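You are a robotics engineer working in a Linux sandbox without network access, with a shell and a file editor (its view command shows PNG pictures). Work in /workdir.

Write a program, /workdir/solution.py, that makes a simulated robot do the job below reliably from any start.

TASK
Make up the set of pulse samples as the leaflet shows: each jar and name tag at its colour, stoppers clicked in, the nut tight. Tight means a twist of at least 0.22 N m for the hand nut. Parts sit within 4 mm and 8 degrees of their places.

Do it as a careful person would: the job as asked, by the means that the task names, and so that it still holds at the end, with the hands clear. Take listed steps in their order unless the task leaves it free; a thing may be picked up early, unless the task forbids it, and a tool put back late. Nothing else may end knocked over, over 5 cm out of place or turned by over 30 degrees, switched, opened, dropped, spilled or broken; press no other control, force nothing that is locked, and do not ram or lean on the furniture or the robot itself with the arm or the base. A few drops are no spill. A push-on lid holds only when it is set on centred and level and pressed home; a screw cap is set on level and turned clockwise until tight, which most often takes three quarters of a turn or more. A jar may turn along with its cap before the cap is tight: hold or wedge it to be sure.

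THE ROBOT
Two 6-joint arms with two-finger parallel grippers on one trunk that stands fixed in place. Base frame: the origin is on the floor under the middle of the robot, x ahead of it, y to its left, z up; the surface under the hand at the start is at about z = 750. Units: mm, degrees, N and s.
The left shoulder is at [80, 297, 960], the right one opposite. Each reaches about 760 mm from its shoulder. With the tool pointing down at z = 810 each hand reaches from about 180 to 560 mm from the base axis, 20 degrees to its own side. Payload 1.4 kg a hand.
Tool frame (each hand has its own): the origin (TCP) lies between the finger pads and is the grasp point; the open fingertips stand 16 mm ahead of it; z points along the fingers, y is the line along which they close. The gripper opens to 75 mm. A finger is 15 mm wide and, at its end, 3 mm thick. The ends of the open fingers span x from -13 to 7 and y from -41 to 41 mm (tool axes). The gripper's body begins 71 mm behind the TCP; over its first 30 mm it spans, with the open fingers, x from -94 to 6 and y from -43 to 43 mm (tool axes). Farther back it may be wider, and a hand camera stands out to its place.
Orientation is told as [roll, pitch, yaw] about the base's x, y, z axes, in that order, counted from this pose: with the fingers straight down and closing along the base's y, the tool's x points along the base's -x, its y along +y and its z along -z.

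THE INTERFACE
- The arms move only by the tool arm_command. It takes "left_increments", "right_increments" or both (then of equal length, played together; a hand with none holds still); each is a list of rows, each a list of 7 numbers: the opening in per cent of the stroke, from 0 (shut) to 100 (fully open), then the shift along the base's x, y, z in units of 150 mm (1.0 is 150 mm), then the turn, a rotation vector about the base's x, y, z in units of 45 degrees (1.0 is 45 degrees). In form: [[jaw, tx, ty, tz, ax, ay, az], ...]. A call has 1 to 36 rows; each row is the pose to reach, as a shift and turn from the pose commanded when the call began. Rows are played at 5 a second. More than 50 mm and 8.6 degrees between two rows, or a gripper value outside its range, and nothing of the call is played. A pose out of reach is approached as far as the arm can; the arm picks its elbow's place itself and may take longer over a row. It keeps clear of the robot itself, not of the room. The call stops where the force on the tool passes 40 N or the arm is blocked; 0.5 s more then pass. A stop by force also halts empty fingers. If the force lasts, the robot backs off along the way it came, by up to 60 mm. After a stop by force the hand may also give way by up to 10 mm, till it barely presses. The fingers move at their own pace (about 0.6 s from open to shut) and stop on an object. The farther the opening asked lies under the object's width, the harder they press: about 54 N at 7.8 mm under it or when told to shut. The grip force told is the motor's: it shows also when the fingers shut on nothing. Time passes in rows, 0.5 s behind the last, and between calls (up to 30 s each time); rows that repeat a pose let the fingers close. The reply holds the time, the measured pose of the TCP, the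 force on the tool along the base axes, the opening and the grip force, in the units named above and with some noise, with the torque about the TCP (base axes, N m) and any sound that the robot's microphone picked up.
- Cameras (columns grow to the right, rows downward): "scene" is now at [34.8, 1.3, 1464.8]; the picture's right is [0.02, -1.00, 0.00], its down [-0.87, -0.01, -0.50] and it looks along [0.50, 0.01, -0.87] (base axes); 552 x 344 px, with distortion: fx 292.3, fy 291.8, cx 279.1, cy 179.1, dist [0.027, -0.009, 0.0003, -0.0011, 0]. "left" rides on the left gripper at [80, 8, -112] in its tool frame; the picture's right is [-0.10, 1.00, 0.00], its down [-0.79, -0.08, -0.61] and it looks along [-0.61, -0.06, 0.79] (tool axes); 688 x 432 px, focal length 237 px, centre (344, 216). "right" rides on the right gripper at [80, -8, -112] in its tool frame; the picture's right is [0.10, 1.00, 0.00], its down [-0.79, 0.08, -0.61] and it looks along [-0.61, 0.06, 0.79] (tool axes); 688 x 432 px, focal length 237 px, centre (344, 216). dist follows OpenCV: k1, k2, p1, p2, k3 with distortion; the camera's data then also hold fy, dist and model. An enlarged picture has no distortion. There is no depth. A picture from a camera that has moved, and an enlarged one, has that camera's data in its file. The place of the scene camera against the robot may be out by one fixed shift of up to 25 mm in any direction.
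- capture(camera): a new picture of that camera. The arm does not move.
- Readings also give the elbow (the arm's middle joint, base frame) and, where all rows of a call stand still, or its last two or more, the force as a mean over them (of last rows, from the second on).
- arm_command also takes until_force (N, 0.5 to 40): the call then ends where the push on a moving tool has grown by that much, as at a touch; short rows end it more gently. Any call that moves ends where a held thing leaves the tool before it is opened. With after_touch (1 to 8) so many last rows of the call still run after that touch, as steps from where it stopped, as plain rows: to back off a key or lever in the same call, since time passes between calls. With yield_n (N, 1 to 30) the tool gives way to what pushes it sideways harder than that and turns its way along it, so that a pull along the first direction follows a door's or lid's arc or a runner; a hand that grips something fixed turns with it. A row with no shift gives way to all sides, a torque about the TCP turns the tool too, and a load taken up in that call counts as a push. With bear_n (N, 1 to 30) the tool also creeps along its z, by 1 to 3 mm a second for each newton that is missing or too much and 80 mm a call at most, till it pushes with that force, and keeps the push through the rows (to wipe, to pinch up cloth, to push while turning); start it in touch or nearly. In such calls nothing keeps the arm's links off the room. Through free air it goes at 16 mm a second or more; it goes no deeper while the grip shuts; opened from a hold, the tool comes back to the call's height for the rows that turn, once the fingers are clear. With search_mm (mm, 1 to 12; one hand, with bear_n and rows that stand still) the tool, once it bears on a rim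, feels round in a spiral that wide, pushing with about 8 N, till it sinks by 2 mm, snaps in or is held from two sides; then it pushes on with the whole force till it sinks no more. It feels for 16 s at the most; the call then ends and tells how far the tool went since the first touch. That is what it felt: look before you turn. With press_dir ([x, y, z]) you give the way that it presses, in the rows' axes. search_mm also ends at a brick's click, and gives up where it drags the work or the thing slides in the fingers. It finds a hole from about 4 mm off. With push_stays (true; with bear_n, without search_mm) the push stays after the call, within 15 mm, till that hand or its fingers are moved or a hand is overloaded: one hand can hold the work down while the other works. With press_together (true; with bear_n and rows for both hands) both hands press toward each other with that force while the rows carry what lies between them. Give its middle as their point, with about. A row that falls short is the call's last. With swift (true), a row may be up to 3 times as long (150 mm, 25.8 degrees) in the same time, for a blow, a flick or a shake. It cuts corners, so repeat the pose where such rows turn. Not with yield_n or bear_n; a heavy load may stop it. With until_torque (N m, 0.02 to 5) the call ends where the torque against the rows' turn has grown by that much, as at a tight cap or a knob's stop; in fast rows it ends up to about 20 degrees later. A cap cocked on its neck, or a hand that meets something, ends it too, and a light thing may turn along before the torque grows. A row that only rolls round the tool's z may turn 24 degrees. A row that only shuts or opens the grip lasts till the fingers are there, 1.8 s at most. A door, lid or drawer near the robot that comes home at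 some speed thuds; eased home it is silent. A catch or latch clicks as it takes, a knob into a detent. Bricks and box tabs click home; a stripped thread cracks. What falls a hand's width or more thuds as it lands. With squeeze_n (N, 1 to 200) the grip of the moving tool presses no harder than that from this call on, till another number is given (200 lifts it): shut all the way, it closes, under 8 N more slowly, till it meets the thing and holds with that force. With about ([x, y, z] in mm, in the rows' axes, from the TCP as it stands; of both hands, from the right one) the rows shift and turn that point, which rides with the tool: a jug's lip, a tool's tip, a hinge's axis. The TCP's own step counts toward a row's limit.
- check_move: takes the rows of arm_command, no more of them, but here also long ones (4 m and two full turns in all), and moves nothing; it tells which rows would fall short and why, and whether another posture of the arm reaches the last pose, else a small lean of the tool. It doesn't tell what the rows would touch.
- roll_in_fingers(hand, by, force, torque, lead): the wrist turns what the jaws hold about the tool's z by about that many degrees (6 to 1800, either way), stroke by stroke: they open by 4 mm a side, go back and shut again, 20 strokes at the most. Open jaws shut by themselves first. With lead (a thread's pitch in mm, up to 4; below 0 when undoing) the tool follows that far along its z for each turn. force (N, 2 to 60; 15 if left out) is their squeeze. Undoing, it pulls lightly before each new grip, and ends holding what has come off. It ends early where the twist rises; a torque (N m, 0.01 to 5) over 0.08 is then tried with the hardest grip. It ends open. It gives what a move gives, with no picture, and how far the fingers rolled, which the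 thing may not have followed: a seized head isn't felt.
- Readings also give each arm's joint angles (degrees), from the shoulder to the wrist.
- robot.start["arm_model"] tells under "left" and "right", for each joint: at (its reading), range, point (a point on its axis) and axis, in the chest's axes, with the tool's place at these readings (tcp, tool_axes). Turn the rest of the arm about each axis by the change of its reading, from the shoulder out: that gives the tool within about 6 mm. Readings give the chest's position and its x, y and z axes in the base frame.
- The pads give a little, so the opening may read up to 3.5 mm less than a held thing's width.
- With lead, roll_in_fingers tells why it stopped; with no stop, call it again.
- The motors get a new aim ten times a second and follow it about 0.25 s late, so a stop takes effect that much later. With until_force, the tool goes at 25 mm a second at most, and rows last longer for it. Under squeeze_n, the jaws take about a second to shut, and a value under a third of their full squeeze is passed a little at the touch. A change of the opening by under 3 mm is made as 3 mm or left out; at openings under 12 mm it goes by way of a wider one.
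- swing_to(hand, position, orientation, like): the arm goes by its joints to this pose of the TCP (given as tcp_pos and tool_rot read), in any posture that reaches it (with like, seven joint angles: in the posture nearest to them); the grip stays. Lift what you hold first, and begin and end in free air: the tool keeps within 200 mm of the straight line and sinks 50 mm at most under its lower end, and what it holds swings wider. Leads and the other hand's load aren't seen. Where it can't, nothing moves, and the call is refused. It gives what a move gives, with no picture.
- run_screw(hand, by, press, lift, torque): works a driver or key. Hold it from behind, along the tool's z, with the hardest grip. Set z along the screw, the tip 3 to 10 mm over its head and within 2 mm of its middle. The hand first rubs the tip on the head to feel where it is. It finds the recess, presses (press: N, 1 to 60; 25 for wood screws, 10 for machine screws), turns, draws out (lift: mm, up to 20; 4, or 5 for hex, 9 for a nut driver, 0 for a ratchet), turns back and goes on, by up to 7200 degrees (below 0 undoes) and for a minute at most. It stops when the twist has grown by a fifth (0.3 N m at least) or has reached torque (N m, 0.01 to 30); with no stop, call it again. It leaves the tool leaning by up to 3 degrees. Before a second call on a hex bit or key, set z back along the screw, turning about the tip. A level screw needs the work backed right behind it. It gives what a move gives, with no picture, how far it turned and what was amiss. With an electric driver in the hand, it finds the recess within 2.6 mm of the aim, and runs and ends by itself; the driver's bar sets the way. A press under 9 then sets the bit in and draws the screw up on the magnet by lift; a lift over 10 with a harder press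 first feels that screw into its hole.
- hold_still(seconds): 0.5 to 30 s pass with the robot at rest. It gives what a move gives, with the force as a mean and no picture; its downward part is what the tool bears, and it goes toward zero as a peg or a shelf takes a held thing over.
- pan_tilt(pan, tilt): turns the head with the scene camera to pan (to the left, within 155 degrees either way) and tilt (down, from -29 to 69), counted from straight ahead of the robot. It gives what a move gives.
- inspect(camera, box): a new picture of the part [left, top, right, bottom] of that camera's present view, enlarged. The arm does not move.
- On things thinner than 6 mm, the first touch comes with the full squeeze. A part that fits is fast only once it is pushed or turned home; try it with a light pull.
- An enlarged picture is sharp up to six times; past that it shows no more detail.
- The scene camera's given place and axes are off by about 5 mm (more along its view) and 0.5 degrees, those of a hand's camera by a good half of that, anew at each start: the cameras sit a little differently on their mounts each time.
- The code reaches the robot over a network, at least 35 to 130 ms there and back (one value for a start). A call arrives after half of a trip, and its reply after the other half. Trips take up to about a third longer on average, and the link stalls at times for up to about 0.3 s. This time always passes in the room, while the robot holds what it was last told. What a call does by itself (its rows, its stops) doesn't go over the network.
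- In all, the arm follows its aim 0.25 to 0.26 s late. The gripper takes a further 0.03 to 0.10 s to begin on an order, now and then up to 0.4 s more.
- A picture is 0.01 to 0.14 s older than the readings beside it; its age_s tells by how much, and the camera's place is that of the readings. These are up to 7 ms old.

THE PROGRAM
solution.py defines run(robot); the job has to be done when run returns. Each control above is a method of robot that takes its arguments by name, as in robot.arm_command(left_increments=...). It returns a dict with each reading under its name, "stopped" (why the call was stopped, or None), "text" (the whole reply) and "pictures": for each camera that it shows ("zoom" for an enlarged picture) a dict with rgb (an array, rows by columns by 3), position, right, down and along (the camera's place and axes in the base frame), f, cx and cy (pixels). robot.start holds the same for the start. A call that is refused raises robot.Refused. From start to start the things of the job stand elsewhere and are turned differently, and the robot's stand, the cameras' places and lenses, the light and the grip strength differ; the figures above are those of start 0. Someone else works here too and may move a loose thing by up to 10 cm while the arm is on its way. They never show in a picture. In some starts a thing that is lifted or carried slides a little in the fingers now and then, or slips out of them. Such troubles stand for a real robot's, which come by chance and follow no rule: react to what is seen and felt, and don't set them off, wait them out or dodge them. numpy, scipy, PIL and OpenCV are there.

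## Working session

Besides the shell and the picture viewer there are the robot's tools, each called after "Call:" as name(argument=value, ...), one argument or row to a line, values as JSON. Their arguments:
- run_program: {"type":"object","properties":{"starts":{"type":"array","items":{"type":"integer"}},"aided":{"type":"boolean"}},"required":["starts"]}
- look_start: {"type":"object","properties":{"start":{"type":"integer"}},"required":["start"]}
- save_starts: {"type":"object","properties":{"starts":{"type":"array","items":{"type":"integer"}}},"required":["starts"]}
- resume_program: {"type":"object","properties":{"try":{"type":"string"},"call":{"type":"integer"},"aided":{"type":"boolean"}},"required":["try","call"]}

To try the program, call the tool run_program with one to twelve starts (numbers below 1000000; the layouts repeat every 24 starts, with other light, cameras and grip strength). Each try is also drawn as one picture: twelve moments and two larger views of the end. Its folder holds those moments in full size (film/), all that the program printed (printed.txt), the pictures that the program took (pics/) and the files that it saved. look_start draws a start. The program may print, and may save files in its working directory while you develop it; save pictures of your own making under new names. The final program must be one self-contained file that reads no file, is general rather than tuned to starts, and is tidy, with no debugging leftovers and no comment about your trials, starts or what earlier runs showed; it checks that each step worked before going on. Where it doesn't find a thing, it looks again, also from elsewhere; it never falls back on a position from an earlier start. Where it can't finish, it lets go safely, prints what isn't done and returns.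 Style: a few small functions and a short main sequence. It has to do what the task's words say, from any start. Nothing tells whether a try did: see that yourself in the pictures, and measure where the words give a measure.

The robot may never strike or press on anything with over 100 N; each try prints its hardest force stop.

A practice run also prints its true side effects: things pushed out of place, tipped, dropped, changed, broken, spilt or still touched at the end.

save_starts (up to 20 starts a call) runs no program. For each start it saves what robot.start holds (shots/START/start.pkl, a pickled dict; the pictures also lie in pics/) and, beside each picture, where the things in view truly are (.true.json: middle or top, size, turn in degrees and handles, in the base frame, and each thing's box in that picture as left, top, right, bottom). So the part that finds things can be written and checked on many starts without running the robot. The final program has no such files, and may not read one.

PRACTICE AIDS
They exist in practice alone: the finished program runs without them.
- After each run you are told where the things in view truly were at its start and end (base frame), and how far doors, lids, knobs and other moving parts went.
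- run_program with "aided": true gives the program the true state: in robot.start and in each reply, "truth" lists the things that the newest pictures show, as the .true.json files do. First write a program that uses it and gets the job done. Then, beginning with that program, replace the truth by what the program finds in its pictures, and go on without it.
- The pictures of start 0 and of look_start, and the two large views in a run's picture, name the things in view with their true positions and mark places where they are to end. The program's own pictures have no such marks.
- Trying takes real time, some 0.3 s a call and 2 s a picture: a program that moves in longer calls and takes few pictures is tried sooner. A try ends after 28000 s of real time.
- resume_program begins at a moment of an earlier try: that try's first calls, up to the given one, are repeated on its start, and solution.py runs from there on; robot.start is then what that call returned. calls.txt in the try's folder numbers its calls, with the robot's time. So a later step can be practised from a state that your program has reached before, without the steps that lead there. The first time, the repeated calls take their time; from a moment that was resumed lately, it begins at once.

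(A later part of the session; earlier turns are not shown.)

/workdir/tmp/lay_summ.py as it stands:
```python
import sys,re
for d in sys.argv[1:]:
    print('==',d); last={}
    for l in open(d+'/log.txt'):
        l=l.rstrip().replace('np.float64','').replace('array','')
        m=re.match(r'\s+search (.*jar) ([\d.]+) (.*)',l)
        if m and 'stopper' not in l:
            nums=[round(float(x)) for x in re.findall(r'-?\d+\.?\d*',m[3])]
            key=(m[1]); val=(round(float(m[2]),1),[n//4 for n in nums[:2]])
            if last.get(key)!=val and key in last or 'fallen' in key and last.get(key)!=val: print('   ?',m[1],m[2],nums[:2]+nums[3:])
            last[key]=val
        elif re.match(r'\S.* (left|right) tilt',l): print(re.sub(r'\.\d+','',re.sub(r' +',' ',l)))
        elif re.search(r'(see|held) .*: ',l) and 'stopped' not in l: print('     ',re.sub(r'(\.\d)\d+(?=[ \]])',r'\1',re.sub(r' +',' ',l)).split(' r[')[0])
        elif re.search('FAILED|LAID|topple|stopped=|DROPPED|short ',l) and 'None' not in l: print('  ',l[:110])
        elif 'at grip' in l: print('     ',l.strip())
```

Call:
run_program(
  starts=[304,305,306,307,308,309,310,311,312,313,314,315],
)

```text
start 304: the program ran to its end; ended at 535 s after 266 calls; force stops 0; side effects: none; picture: runs/058_start304/film.png
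truly, at the start (base frame, mm): black sample jar middle [624.0, 389.0, 781.0], turned -158.0 degrees; black name tag middle [547.0, 83.0, 772.0], turned -89.0 degrees; red sample jar middle [270.0, 191.0, 781.0], turned -179.0 degrees; red name tag middle [548.0, -177.0, 772.0], turned -90.0 degrees; green sample jar middle [450.0, 352.0, 781.0], turned 145.0 degrees; green name tag middle [546.0, 149.0, 772.0], turned -89.0 degrees; yellow sample jar middle [553.0, 468.0, 781.0], turned 45.0 degrees; yellow name tag middle [544.0, 215.0, 772.0], turned -89.0 degrees; white sample jar middle [259.0, 317.0, 781.0], turned -62.0 degrees; white name tag middle [549.0, -45.0, 772.0], turned -90.0 degrees; orange sample jar middle [329.0, 461.0, 781.0], turned 61.0 degrees; orange name tag middle [549.0, -111.0, 772.0], turned -90.0 degrees; keeper bar middle [614.0, 44.0, 769.0], turned -90.0 degrees; small stopper middle [270.0, -205.0, 765.0], turned 125.0 degrees; small stopper middle [367.0, -331.0, 765.0], turned 130.0 degrees; small stopper middle [403.0, -260.0, 765.0], turned 113.0 degrees
truly, at the end (base frame, mm): black sample jar middle [624.0, 389.0, 781.0], turned -158.0 degrees; black name tag middle [547.0, 83.0, 772.0], turned -89.0 degrees; red sample jar middle [461.0, 146.0, 789.0], turned -154.0 degrees; red name tag middle [548.0, -177.0, 772.0], turned -90.0 degrees; green sample jar middle [461.0, 79.0, 789.0], turned 63.0 degrees; green name tag middle [546.0, 149.0, 772.0], turned -89.0 degrees; yellow sample jar middle [461.0, -21.0, 789.0], turned -42.0 degrees; yellow name tag middle [544.0, 215.0, 772.0], turned -89.0 degrees; white sample jar middle [460.0, -85.0, 789.0], turned -65.0 degrees; white name tag middle [549.0, -45.0,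 772.0], turned -90.0 degrees; orange sample jar middle [461.0, -152.0, 789.0], turned -11.0 degrees; orange name tag middle [549.0, -111.0, 772.0], turned -90.0 degrees; keeper bar middle [614.0, 44.0, 769.0], turned -90.0 degrees; small stopper middle [270.0, -205.0, 765.0], turned 125.0 degrees; small stopper middle [367.0, -331.0, 765.0], turned 130.0 degrees; small stopper middle [403.0, -260.0, 765.0], turned 113.0 degrees
Setback: a move of the left arm fell short: the held thing left the tool
Setback: a move of the left arm fell short: the held thing left the tool
Setback: a move of the left arm fell short: the held thing left the tool
Setback: the white jar is not where it was
all dropped jars are in: ['white jar', 'red jar', 'orange jar']
real 1207s calls 266

start 305: the program ran to its end; ended at 573 s after 289 calls; force stops 0; side effects: none; picture: runs/058_start305/film.png
truly, at the start (base frame, mm): black sample jar middle [540.0, 369.0, 781.0], turned -179.0 degrees; black name tag middle [554.0, 36.0, 772.0], turned -84.0 degrees; red sample jar middle [274.0, 146.0, 781.0], turned 158.0 degrees; red name tag middle [539.0, -239.0, 772.0], turned -90.0 degrees; green sample jar middle [536.0, 265.0, 781.0], turned -69.0 degrees; green name tag middle [546.0, 102.0, 772.0], turned -84.0 degrees; yellow sample jar middle [380.0, 498.0, 781.0], turned 140.0 degrees; yellow name tag middle [539.0, 167.0, 772.0], turned -84.0 degrees; white sample jar middle [362.0, 291.0, 781.0], turned -168.0 degrees; white name tag middle [538.0, -107.0, 772.0], turned -90.0 degrees; orange sample jar middle [389.0, 418.0, 781.0], turned -76.0 degrees; orange name tag middle [539.0, -173.0, 772.0], turned -90.0 degrees; keeper bar middle [652.0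, 6.0, 769.0], turned -94.0 degrees; small stopper middle [377.0, -309.0, 765.0], turned -37.0 degrees; small stopper middle [321.0, -432.0, 765.0], turned 179.0 degrees; small stopper middle [447.0, -350.0, 765.0], turned 85.0 degrees
truly, at the end (base frame, mm): black sample jar middle [459.0, 161.0, 789.0], turned 118.0 degrees; black name tag middle [554.0, 36.0, 772.0], turned -84.0 degrees; red sample jar middle [460.0, 95.0, 789.0], turned -164.0 degrees; red name tag middle [539.0, -239.0, 772.0], turned -90.0 degrees; green sample jar middle [460.0, 30.0, 789.0], turned -143.0 degrees; green name tag middle [546.0, 102.0, 772.0], turned -84.0 degrees; yellow sample jar middle [460.0, -70.0, 789.0], turned 51.0 degrees; yellow name tag middle [539.0, 167.0, 772.0], turned -84.0 degrees; white sample jar middle [460.0, -136.0, 789.0], turned 159.0 degrees; white name tag middle [538.0, -107.0, 772.0], turned -90.0 degrees; orange sample jar middle [461.0, -203.0, 789.0], turned -171.0 degrees; orange name tag middle [539.0, -173.0, 772.0], turned -90.0 degrees; keeper bar middle [652.0, 6.0, 769.0], turned -94.0 degrees; small stopper middle [377.0, -309.0, 765.0], turned -37.0 degrees; small stopper middle [321.0, -432.0, 765.0], turned 179.0 degrees; small stopper middle [447.0, -350.0, 765.0], turned 85.0 degrees
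Setback: a move of the left arm fell short: the held thing left the tool
Setback: a move of the right arm fell short: the held thing left the tool
Setback: a move of the left arm fell short: the held thing left the tool
all dropped jars are in: ['white jar', 'orange jar', 'black jar']
real 1162s calls 289

start 306: the program ran to its end; ended at 508 s after 258 calls; force stops 0; side effects: none; picture: runs/058_start306/film.png
truly, at the start (base frame, mm): black sample jar middle [497.0, 335.0, 781.0], turned 177.0 degrees; black name tag middle [533.0, 83.0, 772.0], turned -93.0 degrees; red sample jar middle [242.0, 134.0, 781.0], turned 40.0 degrees; red name tag middle [540.0, -206.0, 772.0], turned -91.0 degrees; green sample jar middle [394.0, 258.0, 781.0], turned 0.0 degrees; green name tag middle [537.0, 149.0, 772.0], turned -93.0 degrees; yellow sample jar middle [529.0, 425.0, 781.0], turned -25.0 degrees; yellow name tag middle [541.0, 215.0, 772.0], turned -93.0 degrees; white sample jar middle [429.0, 328.0, 781.0], turned -175.0 degrees; white name tag middle [542.0, -74.0, 772.0], turned -91.0 degrees; orange sample jar middle [290.0, 296.0, 781.0], turned 83.0 degrees; orange name tag middle [541.0, -140.0, 772.0], turned -91.0 degrees; keeper bar middle [622.0, 9.0, 769.0], turned -91.0 degrees; small stopper middle [274.0, -316.0, 765.0], turned -12.0 degrees; small stopper middle [548.0, -453.0, 765.0], turned 16.0 degrees; small stopper middle [413.0, -414.0, 765.0], turned 154.0 degrees
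truly, at the end (base frame, mm): black sample jar middle [461.0, 162.0, 789.0], turned 168.0 degrees; black name tag middle [533.0, 83.0, 772.0], turned -93.0 degrees; red sample jar middle [460.0, 96.0, 789.0], turned 85.0 degrees; red name tag middle [540.0, -206.0, 772.0], turned -91.0 degrees; green sample jar middle [461.0, 30.0, 789.0], turned -71.0 degrees; green name tag middle [537.0, 149.0, 772.0], turned -93.0 degrees; yellow sample jar middle [461.0, -70.0, 789.0], turned -112.0 degrees; yellow name tag middle [541.0, 215.0, 772.0], turned -93.0 degrees; white sample jar middle [459.0, -135.0, 789.0], turned 120.0 degrees; white name tag middle [542.0, -74.0, 772.0], turned -91.0 degrees; orange sample jar middle [460.0, -203.0, 789.0], turned 25.0 degrees; orange name tag middle [541.0, -140.0, 772.0], turned -91.0 degrees; keeper bar middle [622.0, 9.0, 769.0], turned -91.0 degrees; small stopper middle [274.0, -316.0, 765.0], turned -12.0 degrees; small stopper middle [548.0, -453.0, 765.0], turned 16.0 degrees; small stopper middle [413.0, -414.0, 765.0], turned 154.0 degrees
Setback: a move of the right arm fell short: the held thing left the tool
Setback: a move of the left arm fell short: the held thing left the tool
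Setback: a move of the left arm fell short: the held thing left the tool
all dropped jars are in: ['white jar', 'orange jar', 'yellow jar']
real 1129s calls 258

start 307: the program ran to its end; ended at 761 s after 545 calls; force stops 0; side effects: none; picture: runs/058_start307/film.png
truly, at the start (base frame, mm): black sample jar middle [529.0, 431.0, 781.0], turned -168.0 degrees; black name tag middle [543.0, 84.0, 772.0], turned -92.0 degrees; red sample jar middle [312.0, 232.0, 781.0], turned 180.0 degrees; red name tag middle [549.0, -182.0, 772.0], turned -87.0 degrees; green sample jar middle [556.0, 336.0, 781.0], turned -163.0 degrees; green name tag middle [546.0, 150.0, 772.0], turned -92.0 degrees; yellow sample jar middle [516.0, 540.0, 781.0], turned -140.0 degrees; yellow name tag middle [548.0, 216.0, 772.0], turned -92.0 degrees; white sample jar middle [367.0, 308.0, 781.0], turned -101.0 degrees; white name tag middle [543.0, -50.0, 772.0], turned -87.0 degrees; orange sample jar middle [379.0, 394.0, 781.0], turned -180.0 degrees; orange name tag middle [546.0, -116.0, 772.0], turned -87.0 degrees; keeper bar middle [630.0, 34.0, 769.0], turned -85.0 degrees; small stopper middle [270.0, -176.0, 765.0], turned -9.0 degrees; small stopper middle [366.0, -301.0, 765.0], turned -21.0 degrees; small stopper middle [622.0, -254.0, 765.0], turned -27.0 degrees
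truly, at the end (base frame, mm): black sample jar middle [467.0, 224.0, 789.0], turned 112.0 degrees; black name tag middle [543.0, 84.0, 772.0], turned -92.0 degrees; red sample jar middle [467.0, 157.0, 789.0], turned 157.0 degrees; red name tag middle [549.0, -182.0, 772.0], turned -87.0 degrees; green sample jar middle [467.0, 91.0, 789.0], turned 125.0 degrees; green name tag middle [546.0, 150.0, 772.0], turned -92.0 degrees; yellow sample jar middle [467.0, -9.0, 789.0], turned 126.0 degrees; yellow name tag middle [548.0, 216.0, 772.0], turned -92.0 degrees; white sample jar middle [467.0, -74.0, 789.0], turned -148.0 degrees; white name tag middle [543.0, -50.0, 772.0], turned -87.0 degrees; orange name tag middle [546.0, -116.0, 772.0], turned -87.0 degrees; keeper bar middle [630.0, 34.0, 769.0], turned -85.0 degrees; small stopper middle [270.0, -176.0, 765.0], turned -9.0 degrees; small stopper middle [366.0, -301.0, 765.0], turned -21.0 degrees; small stopper middle [622.0, -254.0, 765.0], turned -27.0 degrees; small stopper middle [453.0, -372.0, 765.0], turned -109.0 degrees
Setback: a move of the left arm fell short: the held thing left the tool
Setback: a move of the right arm fell short: the held thing left the tool
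Setback: a move of the right arm fell short: stopped in row 6 (right hand): the held thing left the tool; the commanded pose is now the measured one
Setback: a move of the left arm fell short: the held thing left the tool
Setback: not found or not in reach: orange jar
Setback: not found or not in reach: orange jar
Setback: not found or not in reach: orange jar
Setback: not found or not in reach: orange jar
Setback: not found or not in reach: orange jar
Setback: not found or not in reach: orange jar
Setback: not found or not in reach: orange jar
Setback: not found or not in reach: orange jar
gave up too many setbacks
real 1693s calls 545

start 308: the program ran to its end; ended at 658 s after 322 calls; force stops 0; side effects: none; picture: runs/058_start308/film.png
truly, at the start (base frame, mm): black sample jar middle [496.0, 410.0, 781.0], turned -81.0 degrees; black name tag middle [533.0, 20.0, 772.0], turned -96.0 degrees; red sample jar middle [241.0, 204.0, 781.0], turned -76.0 degrees; red name tag middle [557.0, -249.0, 772.0], turned -84.0 degrees; green sample jar middle [386.0, 249.0, 781.0], turned 176.0 degrees; green name tag middle [540.0, 85.0, 772.0], turned -96.0 degrees; yellow sample jar middle [556.0, 508.0, 781.0], turned -139.0 degrees; yellow name tag middle [548.0, 151.0, 772.0], turned -96.0 degrees; white sample jar middle [475.0, 300.0, 781.0], turned 158.0 degrees; white name tag middle [543.0, -118.0, 772.0], turned -84.0 degrees; orange sample jar middle [302.0, 349.0, 781.0], turned 59.0 degrees; orange name tag middle [550.0, -184.0, 772.0], turned -84.0 degrees; keeper bar middle [632.0, -41.0, 769.0], turned -92.0 degrees; small stopper middle [438.0, -410.0, 765.0], turned -12.0 degrees; small stopper middle [430.0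, -539.0, 765.0], turned 79.0 degrees; small stopper middle [406.0, -339.0, 765.0], turned 86.0 degrees
truly, at the end (base frame, mm): black sample jar middle [461.0, 161.0, 789.0], turned -160.0 degrees; black name tag middle [533.0, 20.0, 772.0], turned -96.0 degrees; red sample jar middle [459.0, 97.0, 789.0], turned -60.0 degrees; red name tag middle [557.0, -249.0, 772.0], turned -84.0 degrees; green sample jar middle [461.0, 29.0, 789.0], turned 106.0 degrees; green name tag middle [540.0, 85.0, 772.0], turned -96.0 degrees; yellow sample jar middle [459.0, -71.0, 789.0], turned 114.0 degrees; yellow name tag middle [548.0, 151.0, 772.0], turned -96.0 degrees; white sample jar middle [461.0, -137.0, 789.0], turned 91.0 degrees; white name tag middle [543.0, -118.0, 772.0], turned -84.0 degrees; orange sample jar middle [459.0, -202.0, 789.0], turned -58.0 degrees; orange name tag middle [550.0, -184.0, 772.0], turned -84.0 degrees; keeper bar middle [632.0, -41.0, 769.0], turned -92.0 degrees; small stopper middle [438.0, -410.0, 765.0], turned -12.0 degrees; small stopper middle [430.0, -539.0, 765.0], turned 79.0 degrees; small stopper middle [406.0, -339.0, 765.0], turned 86.0 degrees
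Setback: a move of the left arm fell short: the held thing left the tool
Setback: a move of the left arm fell short: the held thing left the tool
Setback: a move of the left arm fell short: the held thing left the tool
all dropped jars are in: ['white jar', 'yellow jar', 'black jar']
real 1293s calls 322

start 309: the program ran to its end; ended at 565 s after 285 calls; force stops 0; side effects: none; picture: runs/058_start309/film.png
truly, at the start (base frame, mm): black name tag middle [557.0, -31.0, 772.0], turned -88.0 degrees; red sample jar middle [308.0, 272.0, 781.0], turned -17.0 degrees; red name tag middle [547.0, -257.0, 772.0], turned -89.0 degrees; green sample jar middle [380.0, 211.0, 781.0], turned 4.0 degrees; green name tag middle [555.0, 35.0, 772.0], turned -88.0 degrees; yellow sample jar middle [609.0, 402.0, 781.0], turned -60.0 degrees; yellow name tag middle [553.0, 101.0, 772.0], turned -88.0 degrees; white sample jar middle [452.0, 299.0, 781.0], turned -169.0 degrees; white name tag middle [546.0, -125.0, 772.0], turned -89.0 degrees; orange sample jar middle [423.0, 411.0, 781.0], turned -95.0 degrees; orange name tag middle [546.0, -191.0, 772.0], turned -89.0 degrees; keeper bar middle [620.0, -88.0, 769.0], turned -91.0 degrees; small stopper middle [544.0, -390.0, 765.0], turned -49.0 degrees; small stopper middle [301.0, -410.0, 765.0], turned -68.0 degrees; small stopper middle [418.0, -403.0, 765.0], turned 35.0 degrees; small stopper middle [506.0, -477.0, 765.0], turned -38.0 degrees
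truly, at the end (base frame, mm): black sample jar middle [461.0, 111.0, 789.0], turned 103.0 degrees; black name tag middle [557.0, -31.0, 772.0], turned -88.0 degrees; red sample jar middle [460.0, 45.0, 789.0], turned -104.0 degrees; red name tag middle [547.0, -257.0, 772.0], turned -89.0 degrees; green sample jar middle [460.0, -21.0, 789.0], turned -66.0 degrees; green name tag middle [555.0, 35.0, 772.0], turned -88.0 degrees; yellow sample jar middle [461.0, -119.0, 789.0], turned -119.0 degrees; yellow name tag middle [553.0, 101.0, 772.0], turned -88.0 degrees; white sample jar middle [453.0, 299.0, 781.0], turned -169.0 degrees; white name tag middle [546.0, -125.0, 772.0], turned -89.0 degrees; orange sample jar middle [459.0, -253.0, 789.0], turned 168.0 degrees; orange name tag middle [546.0, -191.0, 772.0], turned -89.0 degrees; keeper bar middle [620.0, -88.0, 769.0], turned -91.0 degrees; small stopper middle [544.0, -390.0, 765.0], turned -49.0 degrees; small stopper middle [301.0, -410.0, 765.0], turned -68.0 degrees; small stopper middle [418.0, -403.0, 765.0], turned 35.0 degrees
Setback: a move of the left arm fell short: the held thing left the tool
Setback: a move of the left arm fell short: the held thing left the tool
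Setback: a move of the left arm fell short: the held thing left the tool
all dropped jars are in: ['red jar', 'green jar', 'orange jar']
real 1178s calls 285

start 310: the program ran to its end; ended at 547 s after 275 calls; force stops 0; side effects: none; picture: runs/058_start310/film.png
truly, at the start (base frame, mm): black sample jar middle [599.0, 353.0, 781.0], turned 162.0 degrees; black name tag middle [554.0, 136.0, 772.0], turned -86.0 degrees; red sample jar middle [359.0, 389.0, 781.0], turned -162.0 degrees; red name tag middle [543.0, -127.0, 772.0], turned -85.0 degrees; green sample jar middle [471.0, 348.0, 781.0], turned 172.0 degrees; green name tag middle [550.0, 202.0, 772.0], turned -86.0 degrees; yellow sample jar middle [513.0, 527.0, 781.0], turned -162.0 degrees; yellow name tag middle [546.0, 268.0, 772.0], turned -86.0 degrees; white sample jar middle [451.0, 431.0, 781.0], turned -115.0 degrees; white name tag middle [532.0, 5.0, 772.0], turned -85.0 degrees; orange sample jar middle [343.0, 506.0, 781.0], turned -154.0 degrees; orange name tag middle [538.0, -61.0, 772.0], turned -85.0 degrees; keeper bar middle [646.0, 96.0, 769.0], turned -86.0 degrees; small stopper middle [325.0, -262.0, 765.0], turned 41.0 degrees; small stopper middle [404.0, -279.0, 765.0], turned 168.0 degrees; small stopper middle [412.0, -203.0, 765.0], turned -120.0 degrees
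truly, at the end (base frame, mm): black sample jar middle [459.0, 262.0, 789.0], turned 143.0 degrees; black name tag middle [554.0, 136.0, 772.0], turned -86.0 degrees; red sample jar middle [460.0, 195.0, 789.0], turned 167.0 degrees; red name tag middle [543.0, -127.0, 772.0], turned -85.0 degrees; green sample jar middle [460.0, 128.0, 789.0], turned 47.0 degrees; green name tag middle [550.0, 202.0, 772.0], turned -86.0 degrees; yellow sample jar middle [460.0, 29.0, 789.0], turned 107.0 degrees; yellow name tag middle [546.0, 268.0, 772.0], turned -86.0 degrees; white sample jar middle [460.0, -37.0, 789.0], turned 170.0 degrees; white name tag middle [532.0, 5.0, 772.0], turned -85.0 degrees; orange sample jar middle [461.0, -103.0, 789.0], turned 125.0 degrees; orange name tag middle [538.0, -61.0, 772.0], turned -85.0 degrees; keeper bar middle [646.0, 96.0, 769.0], turned -86.0 degrees; small stopper middle [325.0, -262.0, 765.0], turned 41.0 degrees; small stopper middle [404.0, -279.0, 765.0], turned 168.0 degrees; small stopper middle [412.0, -203.0, 765.0], turned -120.0 degrees
Setback: a move of the left arm fell short: the held thing left the tool
Setback: a move of the left arm fell short: the held thing left the tool
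Setback: a move of the left arm fell short: the held thing left the tool
all dropped jars are in: ['white jar', 'green jar', 'black jar']
real 1129s calls 275

start 311: the program ran to its end; ended at 676 s after 322 calls; force stops 0; side effects: none; picture: runs/058_start311/film.png
truly, at the start (base frame, mm): black sample jar middle [521.0, 387.0, 781.0], turned 150.0 degrees; black name tag middle [549.0, 73.0, 772.0], turned -85.0 degrees; red sample jar middle [295.0, 348.0, 781.0], turned -138.0 degrees; red name tag middle [553.0, -172.0, 772.0], turned -83.0 degrees; green sample jar middle [507.0, 299.0, 781.0], turned -171.0 degrees; green name tag middle [544.0, 139.0, 772.0], turned -85.0 degrees; yellow sample jar middle [554.0, 515.0, 781.0], turned -152.0 degrees; yellow name tag middle [538.0, 205.0, 772.0], turned -85.0 degrees; white sample jar middle [414.0, 382.0, 781.0], turned -174.0 degrees; white name tag middle [536.0, -41.0, 772.0], turned -83.0 degrees; orange sample jar middle [412.0, 555.0, 781.0], turned 118.0 degrees; orange name tag middle [544.0, -107.0, 772.0], turned -83.0 degrees; keeper bar middle [619.0, 29.0, 769.0], turned -90.0 degrees; small stopper middle [351.0, -142.0, 765.0], turned 150.0 degrees; small stopper middle [302.0, -391.0, 765.0], turned 104.0 degrees; small stopper middle [409.0, -241.0, 765.0], turned 172.0 degrees
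truly, at the end (base frame, mm): black sample jar middle [459.0, 212.0, 789.0], turned 141.0 degrees; black name tag middle [549.0, 73.0, 772.0], turned -85.0 degrees; red sample jar middle [460.0, 145.0, 789.0], turned 178.0 degrees; red name tag middle [553.0, -172.0, 772.0], turned -83.0 degrees; green sample jar middle [459.0, 80.0, 789.0], turned 85.0 degrees; green name tag middle [544.0, 139.0, 772.0], turned -85.0 degrees; yellow sample jar middle [459.0, -20.0, 789.0], turned 117.0 degrees; yellow name tag middle [538.0, 205.0, 772.0], turned -85.0 degrees; white sample jar middle [459.0, -85.0, 789.0], turned 159.0 degrees; white name tag middle [536.0, -41.0, 772.0], turned -83.0 degrees; orange sample jar middle [460.0, -152.0, 789.0], turned -14.0 degrees; orange name tag middle [544.0, -107.0, 772.0], turned -83.0 degrees; keeper bar middle [619.0, 29.0, 769.0], turned -90.0 degrees; small stopper middle [351.0, -142.0, 765.0], turned 150.0 degrees; small stopper middle [302.0, -391.0, 765.0], turned 104.0 degrees; small stopper middle [409.0, -241.0, 765.0], turned 172.0 degrees
Setback: a move of the left arm fell short: the held thing left the tool
Setback: a move of the left arm fell short: the held thing left the tool
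Setback: a move of the left arm fell short: the held thing left the tool
Setback: a move of the left arm fell short: stopped in row 5 (left hand): the held thing left the tool; the commanded pose is now the measured one
all dropped jars are in: ['white jar', 'red jar', 'green jar']
real 1305s calls 322

start 312: the program ran to its end; ended at 704 s after 330 calls; force stops 0; side effects: none; picture: runs/058_start312/film.png
truly, at the start (base frame, mm): black sample jar middle [562.0, 396.0, 781.0], turned -13.0 degrees; black name tag middle [535.0, 73.0, 772.0], turned -100.0 degrees; red sample jar middle [294.0, 300.0, 781.0], turned 163.0 degrees; red name tag middle [543.0, -168.0, 772.0], turned -86.0 degrees; green sample jar middle [560.0, 317.0, 781.0], turned -130.0 degrees; green name tag middle [546.0, 138.0, 772.0], turned -100.0 degrees; yellow sample jar middle [604.0, 558.0, 781.0], turned 9.0 degrees; yellow name tag middle [557.0, 203.0, 772.0], turned -100.0 degrees; white sample jar middle [454.0, 320.0, 781.0], turned -173.0 degrees; white name tag middle [533.0, -36.0, 772.0], turned -86.0 degrees; orange sample jar middle [395.0, 412.0, 781.0], turned -101.0 degrees; orange name tag middle [538.0, -102.0, 772.0], turned -86.0 degrees; keeper bar middle [621.0, 18.0, 769.0], turned -90.0 degrees; small stopper middle [404.0, -270.0, 765.0], turned 65.0 degrees; small stopper middle [408.0, -339.0, 765.0], turned 80.0 degrees; small stopper middle [481.0, -323.0, 765.0], turned 33.0 degrees
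truly, at the end (base frame, mm): black sample jar middle [459.0, 212.0, 789.0], turned -36.0 degrees; black name tag middle [535.0, 73.0, 772.0], turned -100.0 degrees; red sample jar middle [461.0, 146.0, 789.0], turned 113.0 degrees; red name tag middle [543.0, -168.0, 772.0], turned -86.0 degrees; green sample jar middle [460.0, 79.0, 789.0], turned -8.0 degrees; green name tag middle [546.0, 138.0, 772.0], turned -100.0 degrees; yellow sample jar middle [460.0, -20.0, 789.0], turned -99.0 degrees; yellow name tag middle [557.0, 203.0, 772.0], turned -100.0 degrees; white sample jar middle [459.0, -86.0, 789.0], turned -124.0 degrees; white name tag middle [533.0, -36.0, 772.0], turned -86.0 degrees; orange sample jar middle [460.0, -154.0, 789.0], turned -171.0 degrees; orange name tag middle [538.0, -102.0, 772.0], turned -86.0 degrees; keeper bar middle [621.0, 18.0, 769.0], turned -90.0 degrees; small stopper middle [404.0, -270.0, 765.0], turned 65.0 degrees; small stopper middle [408.0, -339.0, 765.0], turned 80.0 degrees; small stopper middle [481.0, -323.0, 765.0], turned 33.0 degrees
Setback: a move of the left arm fell short: the held thing left the tool
Setback: a move of the left arm fell short: the held thing left the tool
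Setback: a move of the left arm fell short: the held thing left the tool
all dropped jars are in: ['white jar', 'orange jar', 'green jar']
real 1402s calls 330

start 313: the program ran to its end; ended at 630 s after 325 calls; force stops 0; side effects: none; picture: runs/058_start313/film.png
truly, at the start (base frame, mm): black sample jar middle [431.0, 472.0, 781.0], turned -164.0 degrees; black name tag middle [539.0, 151.0, 772.0], turned -92.0 degrees; red sample jar middle [314.0, 271.0, 781.0], turned -141.0 degrees; red name tag middle [546.0, -96.0, 772.0], turned -89.0 degrees; green sample jar middle [464.0, 398.0, 781.0], turned -153.0 degrees; green name tag middle [542.0, 217.0, 772.0], turned -92.0 degrees; yellow sample jar middle [599.0, 534.0, 781.0], turned 170.0 degrees; yellow name tag middle [544.0, 283.0, 772.0], turned -92.0 degrees; white sample jar middle [326.0, 441.0, 781.0], turned -118.0 degrees; white name tag middle [545.0, 36.0, 772.0], turned -89.0 degrees; orange sample jar middle [290.0, 527.0, 781.0], turned -27.0 degrees; orange name tag middle [545.0, -30.0, 772.0], turned -89.0 degrees; keeper bar middle [613.0, 15.0, 769.0], turned -89.0 degrees; small stopper middle [297.0, -299.0, 765.0], turned 50.0 degrees; small stopper middle [472.0, -304.0, 765.0], turned -13.0 degrees; small stopper middle [354.0, -198.0, 765.0], turned 165.0 degrees
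truly, at the end (base frame, mm): black sample jar middle [461.0, 263.0, 789.0], turned -139.0 degrees; black name tag middle [539.0, 151.0, 772.0], turned -93.0 degrees; red sample jar middle [461.0, 195.0, 789.0], turned -128.0 degrees; red name tag middle [546.0, -96.0, 772.0], turned -89.0 degrees; green sample jar middle [469.0, 329.0, 780.0], turned -162.0 degrees; green name tag middle [542.0, 217.0, 772.0], turned -93.0 degrees; yellow sample jar middle [459.0, 29.0, 789.0], turned 50.0 degrees; yellow name tag middle [545.0, 283.0, 772.0], turned -93.0 degrees; white sample jar middle [338.0, 623.0, 773.0], turned -70.0 degrees; white name tag middle [545.0, 36.0, 772.0], turned -89.0 degrees; orange sample jar middle [460.0, -102.0, 789.0], turned -89.0 degrees; orange name tag middle [545.0, -30.0, 772.0], turned -89.0 degrees; keeper bar middle [613.0, 15.0, 769.0], turned -89.0 degrees; small stopper middle [297.0, -299.0, 765.0], turned 50.0 degrees; small stopper middle [472.0, -304.0, 765.0], turned -13.0 degrees; small stopper middle [354.0, -198.0, 765.0], turned 165.0 degrees
Setback: a move of the left arm fell short: the held thing left the tool
Setback: a move of the left arm fell short: the held thing left the tool
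Setback: a move of the left arm fell short: the held thing left the tool
Setback: the fallen green jar is not where it was
Setback: the fallen green jar is not where it was
Setback: the fallen green jar is not where it was
Setback: the fallen green jar is not where it was
Setback: the fallen green jar is not where it was
Setback: the fallen green jar is not where it was
Setback: the fallen green jar is not where it was
Setback: the fallen green jar is not where it was
gave up too many setbacks
real 1387s calls 325

start 314: the program ran to its end; ended at 633 s after 347 calls; force stops 0; side effects: none; picture: runs/058_start314/film.png
truly, at the start (base frame, mm): black sample jar middle [486.0, 386.0, 781.0], turned -95.0 degrees; black name tag middle [545.0, 86.0, 772.0], turned -90.0 degrees; red sample jar middle [344.0, 157.0, 781.0], turned -127.0 degrees; red name tag middle [559.0, -167.0, 772.0], turned -84.0 degrees; green sample jar middle [408.0, 316.0, 781.0], turned -152.0 degrees; green name tag middle [545.0, 152.0, 772.0], turned -90.0 degrees; yellow sample jar middle [415.0, 392.0, 781.0], turned 156.0 degrees; yellow name tag middle [545.0, 218.0, 772.0], turned -90.0 degrees; white sample jar middle [312.0, 387.0, 781.0], turned 34.0 degrees; white name tag middle [546.0, -35.0, 772.0], turned -84.0 degrees; orange sample jar middle [514.0, 455.0, 781.0], turned -160.0 degrees; orange name tag middle [552.0, -101.0, 772.0], turned -84.0 degrees; keeper bar middle [629.0, 19.0, 769.0], turned -88.0 degrees; small stopper middle [360.0, -326.0, 765.0], turned 166.0 degrees; small stopper middle [314.0, -449.0, 765.0], turned 53.0 degrees; small stopper middle [385.0, -248.0, 765.0], turned 76.0 degrees
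truly, at the end (base frame, mm): black sample jar middle [460.0, 213.0, 789.0], turned -101.0 degrees; black name tag middle [545.0, 86.0, 772.0], turned -90.0 degrees; red sample jar middle [320.0, 151.0, 773.0], turned -90.0 degrees; red name tag middle [559.0, -167.0, 772.0], turned -84.0 degrees; green sample jar middle [459.0, 81.0, 789.0], turned 133.0 degrees; green name tag middle [545.0, 152.0, 772.0], turned -90.0 degrees; yellow sample jar middle [459.0, -19.0, 789.0], turned 74.0 degrees; yellow name tag middle [545.0, 218.0, 772.0], turned -90.0 degrees; white sample jar middle [459.0, -87.0, 789.0], turned -41.0 degrees; white name tag middle [546.0, -35.0, 772.0], turned -84.0 degrees; orange sample jar middle [460.0, -154.0, 789.0], turned 83.0 degrees; orange name tag middle [552.0, -101.0, 772.0], turned -84.0 degrees; keeper bar middle [629.0, 19.0, 769.0], turned -88.0 degrees; small stopper middle [360.0, -326.0, 765.0], turned 166.0 degrees; small stopper middle [314.0, -449.0, 765.0], turned 53.0 degrees; small stopper middle [385.0, -248.0, 765.0], turned 76.0 degrees
Setback: a move of the left arm fell short: the held thing left the tool
Setback: a move of the left arm fell short: the held thing left the tool
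Setback: a move of the left arm fell short: the held thing left the tool
Setback: the black jar is not where it was
Setback: the black jar is not where it was
Setback: the black jar is not where it was
Setback: the fallen black jar is not where it was
Setback: the black jar is not where it was
Setback: the black jar is not where it was
Setback: the black jar is not where it was
Setback: the black jar is not where it was
gave up too many setbacks
real 1266s calls 347

start 315: the program ran to its end; ended at 622 s after 332 calls; force stops 0; side effects: none; picture: runs/058_start315/film.png
truly, at the start (base frame, mm): black sample jar middle [504.0, 417.0, 781.0], turned 171.0 degrees; black name tag middle [556.0, 69.0, 772.0], turned -84.0 degrees; red sample jar middle [297.0, 254.0, 781.0], turned 33.0 degrees; red name tag middle [542.0, -185.0, 772.0], turned -91.0 degrees; green sample jar middle [480.0, 343.0, 781.0], turned -167.0 degrees; green name tag middle [550.0, 135.0, 772.0], turned -84.0 degrees; yellow sample jar middle [615.0, 443.0, 781.0], turned -89.0 degrees; yellow name tag middle [543.0, 200.0, 772.0], turned -84.0 degrees; white sample jar middle [391.0, 414.0, 781.0], turned -23.0 degrees; white name tag middle [545.0, -53.0, 772.0], turned -91.0 degrees; orange sample jar middle [302.0, 422.0, 781.0], turned 147.0 degrees; orange name tag middle [544.0, -119.0, 772.0], turned -91.0 degrees; keeper bar middle [654.0, 24.0, 769.0], turned -92.0 degrees; small stopper middle [401.0, -238.0, 765.0], turned 10.0 degrees; small stopper middle [403.0, -422.0, 765.0], turned -85.0 degrees; small stopper middle [485.0, -330.0, 765.0], turned 67.0 degrees
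truly, at the end (base frame, mm): black sample jar middle [461.0, 213.0, 789.0], turned 137.0 degrees; black name tag middle [556.0, 69.0, 772.0], turned -84.0 degrees; red sample jar middle [461.0, 145.0, 789.0], turned 53.0 degrees; red name tag middle [542.0, -185.0, 772.0], turned -91.0 degrees; green sample jar middle [460.0, 79.0, 789.0], turned 93.0 degrees; green name tag middle [550.0, 135.0, 772.0], turned -84.0 degrees; yellow sample jar middle [690.0, 494.0, 773.0], turned -60.0 degrees; yellow name tag middle [543.0, 200.0, 772.0], turned -84.0 degrees; white sample jar middle [459.0, -86.0, 789.0], turned -16.0 degrees; white name tag middle [545.0, -53.0, 772.0], turned -91.0 degrees; orange sample jar middle [460.0, -153.0, 789.0], turned 22.0 degrees; orange name tag middle [544.0, -119.0, 772.0], turned -91.0 degrees; keeper bar middle [654.0, 24.0, 769.0], turned -92.0 degrees; small stopper middle [401.0, -238.0, 765.0], turned 10.0 degrees; small stopper middle [403.0, -422.0, 765.0], turned -85.0 degrees; small stopper middle [485.0, -330.0, 765.0], turned 67.0 degrees
Setback: a move of the left arm fell short: the held thing left the tool
Setback: a move of the left arm fell short: the held thing left the tool
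Setback: a move of the left arm fell short: the held thing left the tool
Setback: not found or not in reach: yellow jar
Setback: not found or not in reach: yellow jar
Setback: not found or not in reach: yellow jar
Setback: not found or not in reach: yellow jar
Setback: not found or not in reach: yellow jar
Setback: not found or not in reach: yellow jar
Setback: not found or not in reach: yellow jar
Setback: not found or not in reach: yellow jar
gave up too many setbacks
real 1350s calls 332
```

```bash
cd /workdir && for s in 307 313 314 315; do python3 tmp/lay_summ.py runs/058_start$s | grep -v "at grip\|held .*0\.[89]\|see .* [01]\.[089] " | cut -c1-130 | head -48; done; grep -h " short " runs/058*/log.txt | head
```

```text
== runs/058_start307
red jar left tilt 15 [312 239 750. ] -> [461 153 757]
   FAILED a move of the left arm fell short: the held thing left the tool
   ? red jar 0.62 [344, 228]
red jar left tilt 15 [344 227 750. ] -> [461 153 757]
white jar left tilt 25 [367 314 750. ] -> [460 -78 757]
orange jar left tilt 15 [380 401 750. ] -> [298. 0. 750.]
orange jar right tilt 15 [302 -1 751] -> [ 460 -144 757]
   FAILED a move of the right arm fell short: the held thing left the tool
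   ? orange jar 0.54 [357, -34]
orange jar right tilt 15 [356 -34 750. ] -> [ 460 -144 757]
      [171] arm_command stopped=stopped in row 6 (right hand): the held thing left the tool; the commanded pose i
   FAILED a move of the right arm fell short: stopped in row 6 (right hand): the held thing left the tool; the co
   ? green jar 0.65 [556, 343]
   ? orange jar 0.0 []
   ? fallen orange jar 0.0 []
black jar left tilt 15 [529 438 750. ] -> [461 219 757]
   FAILED a move of the left arm fell short: the held thing left the tool
   ? green jar 0.64 [556, 343]
   ? black jar 0.5 [490, 324]
black jar left tilt 15 [489 324 750. ] -> [460 219 757]
green jar left tilt 15 [556 342 750. ] -> [460 87 757]
yellow jar left tilt 15 [517 546 750. ] -> [460 -12 757]
== runs/058_start313
red jar left tilt 15 [301 261 750. ] -> [447 186 757 ]
   FAILED a move of the left arm fell short: the held thing left the tool
   ? red jar 0.6 [331, 245]
red jar left tilt 15 [330 245 750. ] -> [447 186 757 ]
white jar left tilt 20 [313 430 750. ] -> [447 -45 757 ]
   FAILED a move of the left arm fell short: the held thing left the tool
   ? black jar 0.47 [439, 465]
   ? white jar 0.4 [325, 604]
   ? fallen white jar 0.77 [332, 615, -70]
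orange jar left tilt 25 [277. 517 750. ] -> [ 448. -111 757]
green jar left tilt 15 [451 388 750. ] -> [448. 120 757]
   FAILED a move of the left arm fell short: the held thing left the tool
   ? green jar 0.0 []
   ? fallen green jar 0.8 [461, 324, -159]
   ? fallen white jar 0.77 [331, 615, -70]
black jar left tilt 15 [439 464 750. ] -> [447 252 757]
yellow jar left tilt 30 [584 522 750. ] -> [447 20 757]
       [199] held yellow jar: 0.7 d[0.6 0.1 0.5]
       [206] see yellow jar: 0.7 d[-1.9 1.1 -0.4 ]
fallen green jar left tilt 30 [461 323 772 ] -> [350. 348. 772]
       [208] see fallen green jar: 0.5 d[ 1.5 -3.1 -0.7]
   FAILED the fallen green jar is not where it was
   ? fallen green jar 0.39 [461, 324, -160]
   ? fallen white jar 0.77 [332, 615, -70]
fallen green jar left tilt 0 [461 323 772 ] -> [350. 348. 772]
       [224] see fallen green jar: 0.3 d[ 6.1 -2.5 -2.2]
   FAILED the fallen green jar is not where it was
   ? fallen green jar 0.35 [461, 324, -160]
fallen green jar left tilt 15 [461 323 772 ] -> [350. 348. 772]
       [240] see fallen green jar: 0.4 d[ 6.7 -3.6 -0.4 ]
   FAILED the fallen green jar is not where it was
fallen green jar left tilt 30 [461 323 772 ] -> [350. 348. 772]
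       [256] see fallen green jar: 0.4 d[ 4.2 -1.6 -2.1]
   FAILED the fallen green jar is not where it was
fallen green jar left tilt 0 [461 323 772 ] -> [350. 348. 772]
       [272] see fallen green jar: 0.3 d[ 6.5 -2.7 -2.0]
   FAILED the fallen green jar is not where it was
fallen green jar left tilt 15 [461 323 772 ] -> [350. 348. 772]
       [288] see fallen green jar: 0.3 d[ 7.1 10.4 1.5]
   FAILED the fallen green jar is not where it was
fallen green jar left tilt 15 [461 323 772 ] -> [350. 348. 772]
       [304] see fallen green jar: 0.4 d[ 6.4 -4.2 -0.8]
   FAILED the fallen green jar is not where it was
   ? fallen white jar 0.77 [331, 615, -70]
fallen green jar left tilt 20 [461 323 772 ] -> [350. 348. 772]
       [320] see fallen green jar: 0.4 d[ 3.7 -1.0 2.1]
   FAILED the fallen green jar is not where it was
== runs/058_start314
   ? orange jar 0.65 [522, 447]
white jar left tilt 25 [320 378 750. ] -> [469 -93 757]
   FAILED a move of the left arm fell short: the held thing left the tool
   ? white jar 0.52 [331, 356]
white jar left tilt 25 [330 356 750. ] -> [469 -93 757]
red jar left tilt 15 [353 149 750. ] -> [469 138 757]
   FAILED a move of the left arm fell short: the held thing left the tool
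   ? orange jar 0.64 [522, 447]
   ? red jar 0.22 [339, 144]
   ? fallen red jar 0.89 [324, 143, 91]
green jar left tilt 15 [416 307 750. ] -> [469 72 757]
yellow jar left tilt 15 [423 384 750. ] -> [469 -27 757]
black jar left tilt 15 [493 378 750. ] -> [469 204 757]
   FAILED a move of the left arm fell short: the held thing left the tool
   ? orange jar 0.65 [522, 447]
   ? black jar 0.38 [507, 608]
   ? fallen black jar 0.37 [576, 275, -53]
orange jar left tilt 15 [521 447 750. ] -> [298. 0. 750.]
orange jar right tilt 15 [298 -0 751] -> [ 469 -159 757]
black jar left tilt 20 [506 608 750. ] -> [469 204 757]
       [228] see black jar: 0.2 d[ 6.8 12.4 2.1]
   FAILED the black jar is not where it was
   ? black jar 0.33 [579, 267]
   ? fallen black jar 0.42 [534, -172, 85]
black jar left tilt 15 [579 267 750. ] -> [469 204 757]
       [244] see black jar: 0.2 d[-3.1 7.8 -1.9]
   FAILED the black jar is not where it was
   ? black jar 0.29 [507, 608]
   ? fallen black jar 0.37 [576, 275, -54]
black jar left tilt 20 [506 608 750. ] -> [469 204 757]
       [260] see black jar: 0.1 d[11.1 -0.0 1.2]
   FAILED the black jar is not where it was
   ? red jar 0.23 [339, 143]
   ? black jar 0.29 [580, 267]
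   ? fallen black jar 0.42 [534, -171, 82]
fallen black jar right tilt 25 [ 533 -170 772 ] -> [ 306. -380. 772]
       [276] see fallen black jar: 0.2 d[ -7.7 -12.4 0.4]
   FAILED the fallen black jar is not where it was
   ? black jar 0.28 [579, 267]
   ? fallen black jar 0.36 [575, 275, -56]
black jar left tilt 15 [578 267 750. ] -> [469 204 757 ]
       [294] see black jar: 0.2 d[ 5.2 5.4 -2.4]
   FAILED the black jar is not where it was
   ? red jar 0.22 [339, 144]
   ? black jar 0.28 [507, 609]
   ? fallen black jar 0.37 [576, 275, -53]
black jar left tilt 20 [506 609 750. ] -> [469 204 757]
== runs/058_start315
   ? black jar 0.57 [501, 423]
red jar left tilt 15 [295 259 750. ] -> [458 152 757]
orange jar left tilt 15 [299 428 750. ] -> [298. 0. 750.]
orange jar right tilt 15 [302 -1 752] -> [ 459 -145 757 ]
white jar left tilt 20 [387 419 750. ] -> [459 -79 757]
   FAILED a move of the left arm fell short: the held thing left the tool
   ? black jar 0.57 [511, 424]
   ? white jar 0.39 [389, 512]
   ? fallen white jar 0.64 [393, 519, -62]
green jar left tilt 15 [477 349 750. ] -> [458 86 757]
   FAILED a move of the left arm fell short: the held thing left the tool
   ? green jar 0.61 [474, 316]
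   ? yellow jar 0.65 [611, 450]
   ? white jar 0.38 [387, 510]
   ? fallen white jar 0.65 [393, 519, -62]
green jar left tilt 15 [474 315 750. ] -> [458 86 757]
black jar left tilt 15 [510 424 750. ] -> [458 218 757]
yellow jar left tilt 25 [610 450 750. ] -> [459. -13 757]
   FAILED a move of the left arm fell short: the held thing left the tool
   ? yellow jar 0.23 [714, 522]
   ? fallen yellow jar 0.65 [691, 504, -60]
fallen white jar left tilt 0 [392 519 772 ] -> [350. 348. 772]
fallen white jar left tilt 30 [352 350 775] -> [478. 428. 787]
white jar left tilt 20 [479 426 750] -> [459 -79 757]
   ? yellow jar 0.23 [719, 514]
   ? yellow jar 0.23 [715, 521]
   ? yellow jar 0.22 [718, 516]
   ? yellow jar 0.23 [715, 521]
   ? yellow jar 0.24 [720, 509]
```

```bash
cd /workdir && for s in 307 313 314 315; do ls runs/058_start$s/pics | tail -2; ls runs/058_start$s/film | tail -3; done; grep -h DROPPED runs/058_start3{07,13,14,15}/log.txt; python3 - <<'E'
import cv2,glob,numpy as np
ims=[]
for s in (307,313,314,315):
    f=sorted(glob.glob(f'/workdir/runs/058_start{s}/film/*'))
    print(f[-1]); im=cv2.imread(f[-1]); print(im.shape); ims.append(cv2.resize(im,(800,int(800*im.shape[0]/im.shape[1]))))
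cv2.imwrite('/workdir/tmp/a.png',np.vstack([np.hstack(ims[:2]),np.hstack(ims[2:])]))
E
```

```text
585_zoom.json
585_zoom.png
09_673s.png
10_717s.png
11_761s.png
365_zoom.json
365_zoom.png
09_540s.png
10_572s.png
11_630s.png
383_zoom.json
383_zoom.png
09_546s.png
10_591s.png
11_633s.png
370_zoom.json
370_zoom.png
09_575s.png
10_599s.png
11_622s.png
   DROPPED red jar row 6 [397.4, 177.5, 848.1] None
   DROPPED orange jar row 9 [415.6, -108.0, 902.5] None
   DROPPED black jar row 10 [472.4, 240.5, 893.0] None
   DROPPED red jar row 7 [418.8, 219.1, 843.7] None
   DROPPED white jar row 5 [325.7, 433.5, 926.1] None
   DROPPED green jar row 9 [459.0, 309.9, 893.5] None
   DROPPED white jar row 10 [340.9, 286.9, 923.3] None
   DROPPED red jar row 7 [450.5, 147.9, 848.8] None
   DROPPED black jar row 10 [465.3, 213.0, 847.1] None
   DROPPED white jar row 9 [401.5, 314.9, 934.3] None
   DROPPED green jar row 9 [474.1, 250.5, 902.2] None
   DROPPED yellow jar row 8 [602.8, 445.4, 937.8] None
/workdir/runs/058_start307/film/11_761s.png
(400, 640, 3)
/workdir/runs/058_start313/film/11_630s.png
(400, 640, 3)
/workdir/runs/058_start314/film/11_633s.png
(400, 640, 3)
/workdir/runs/058_start315/film/11_622s.png
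(400, 640, 3)
```

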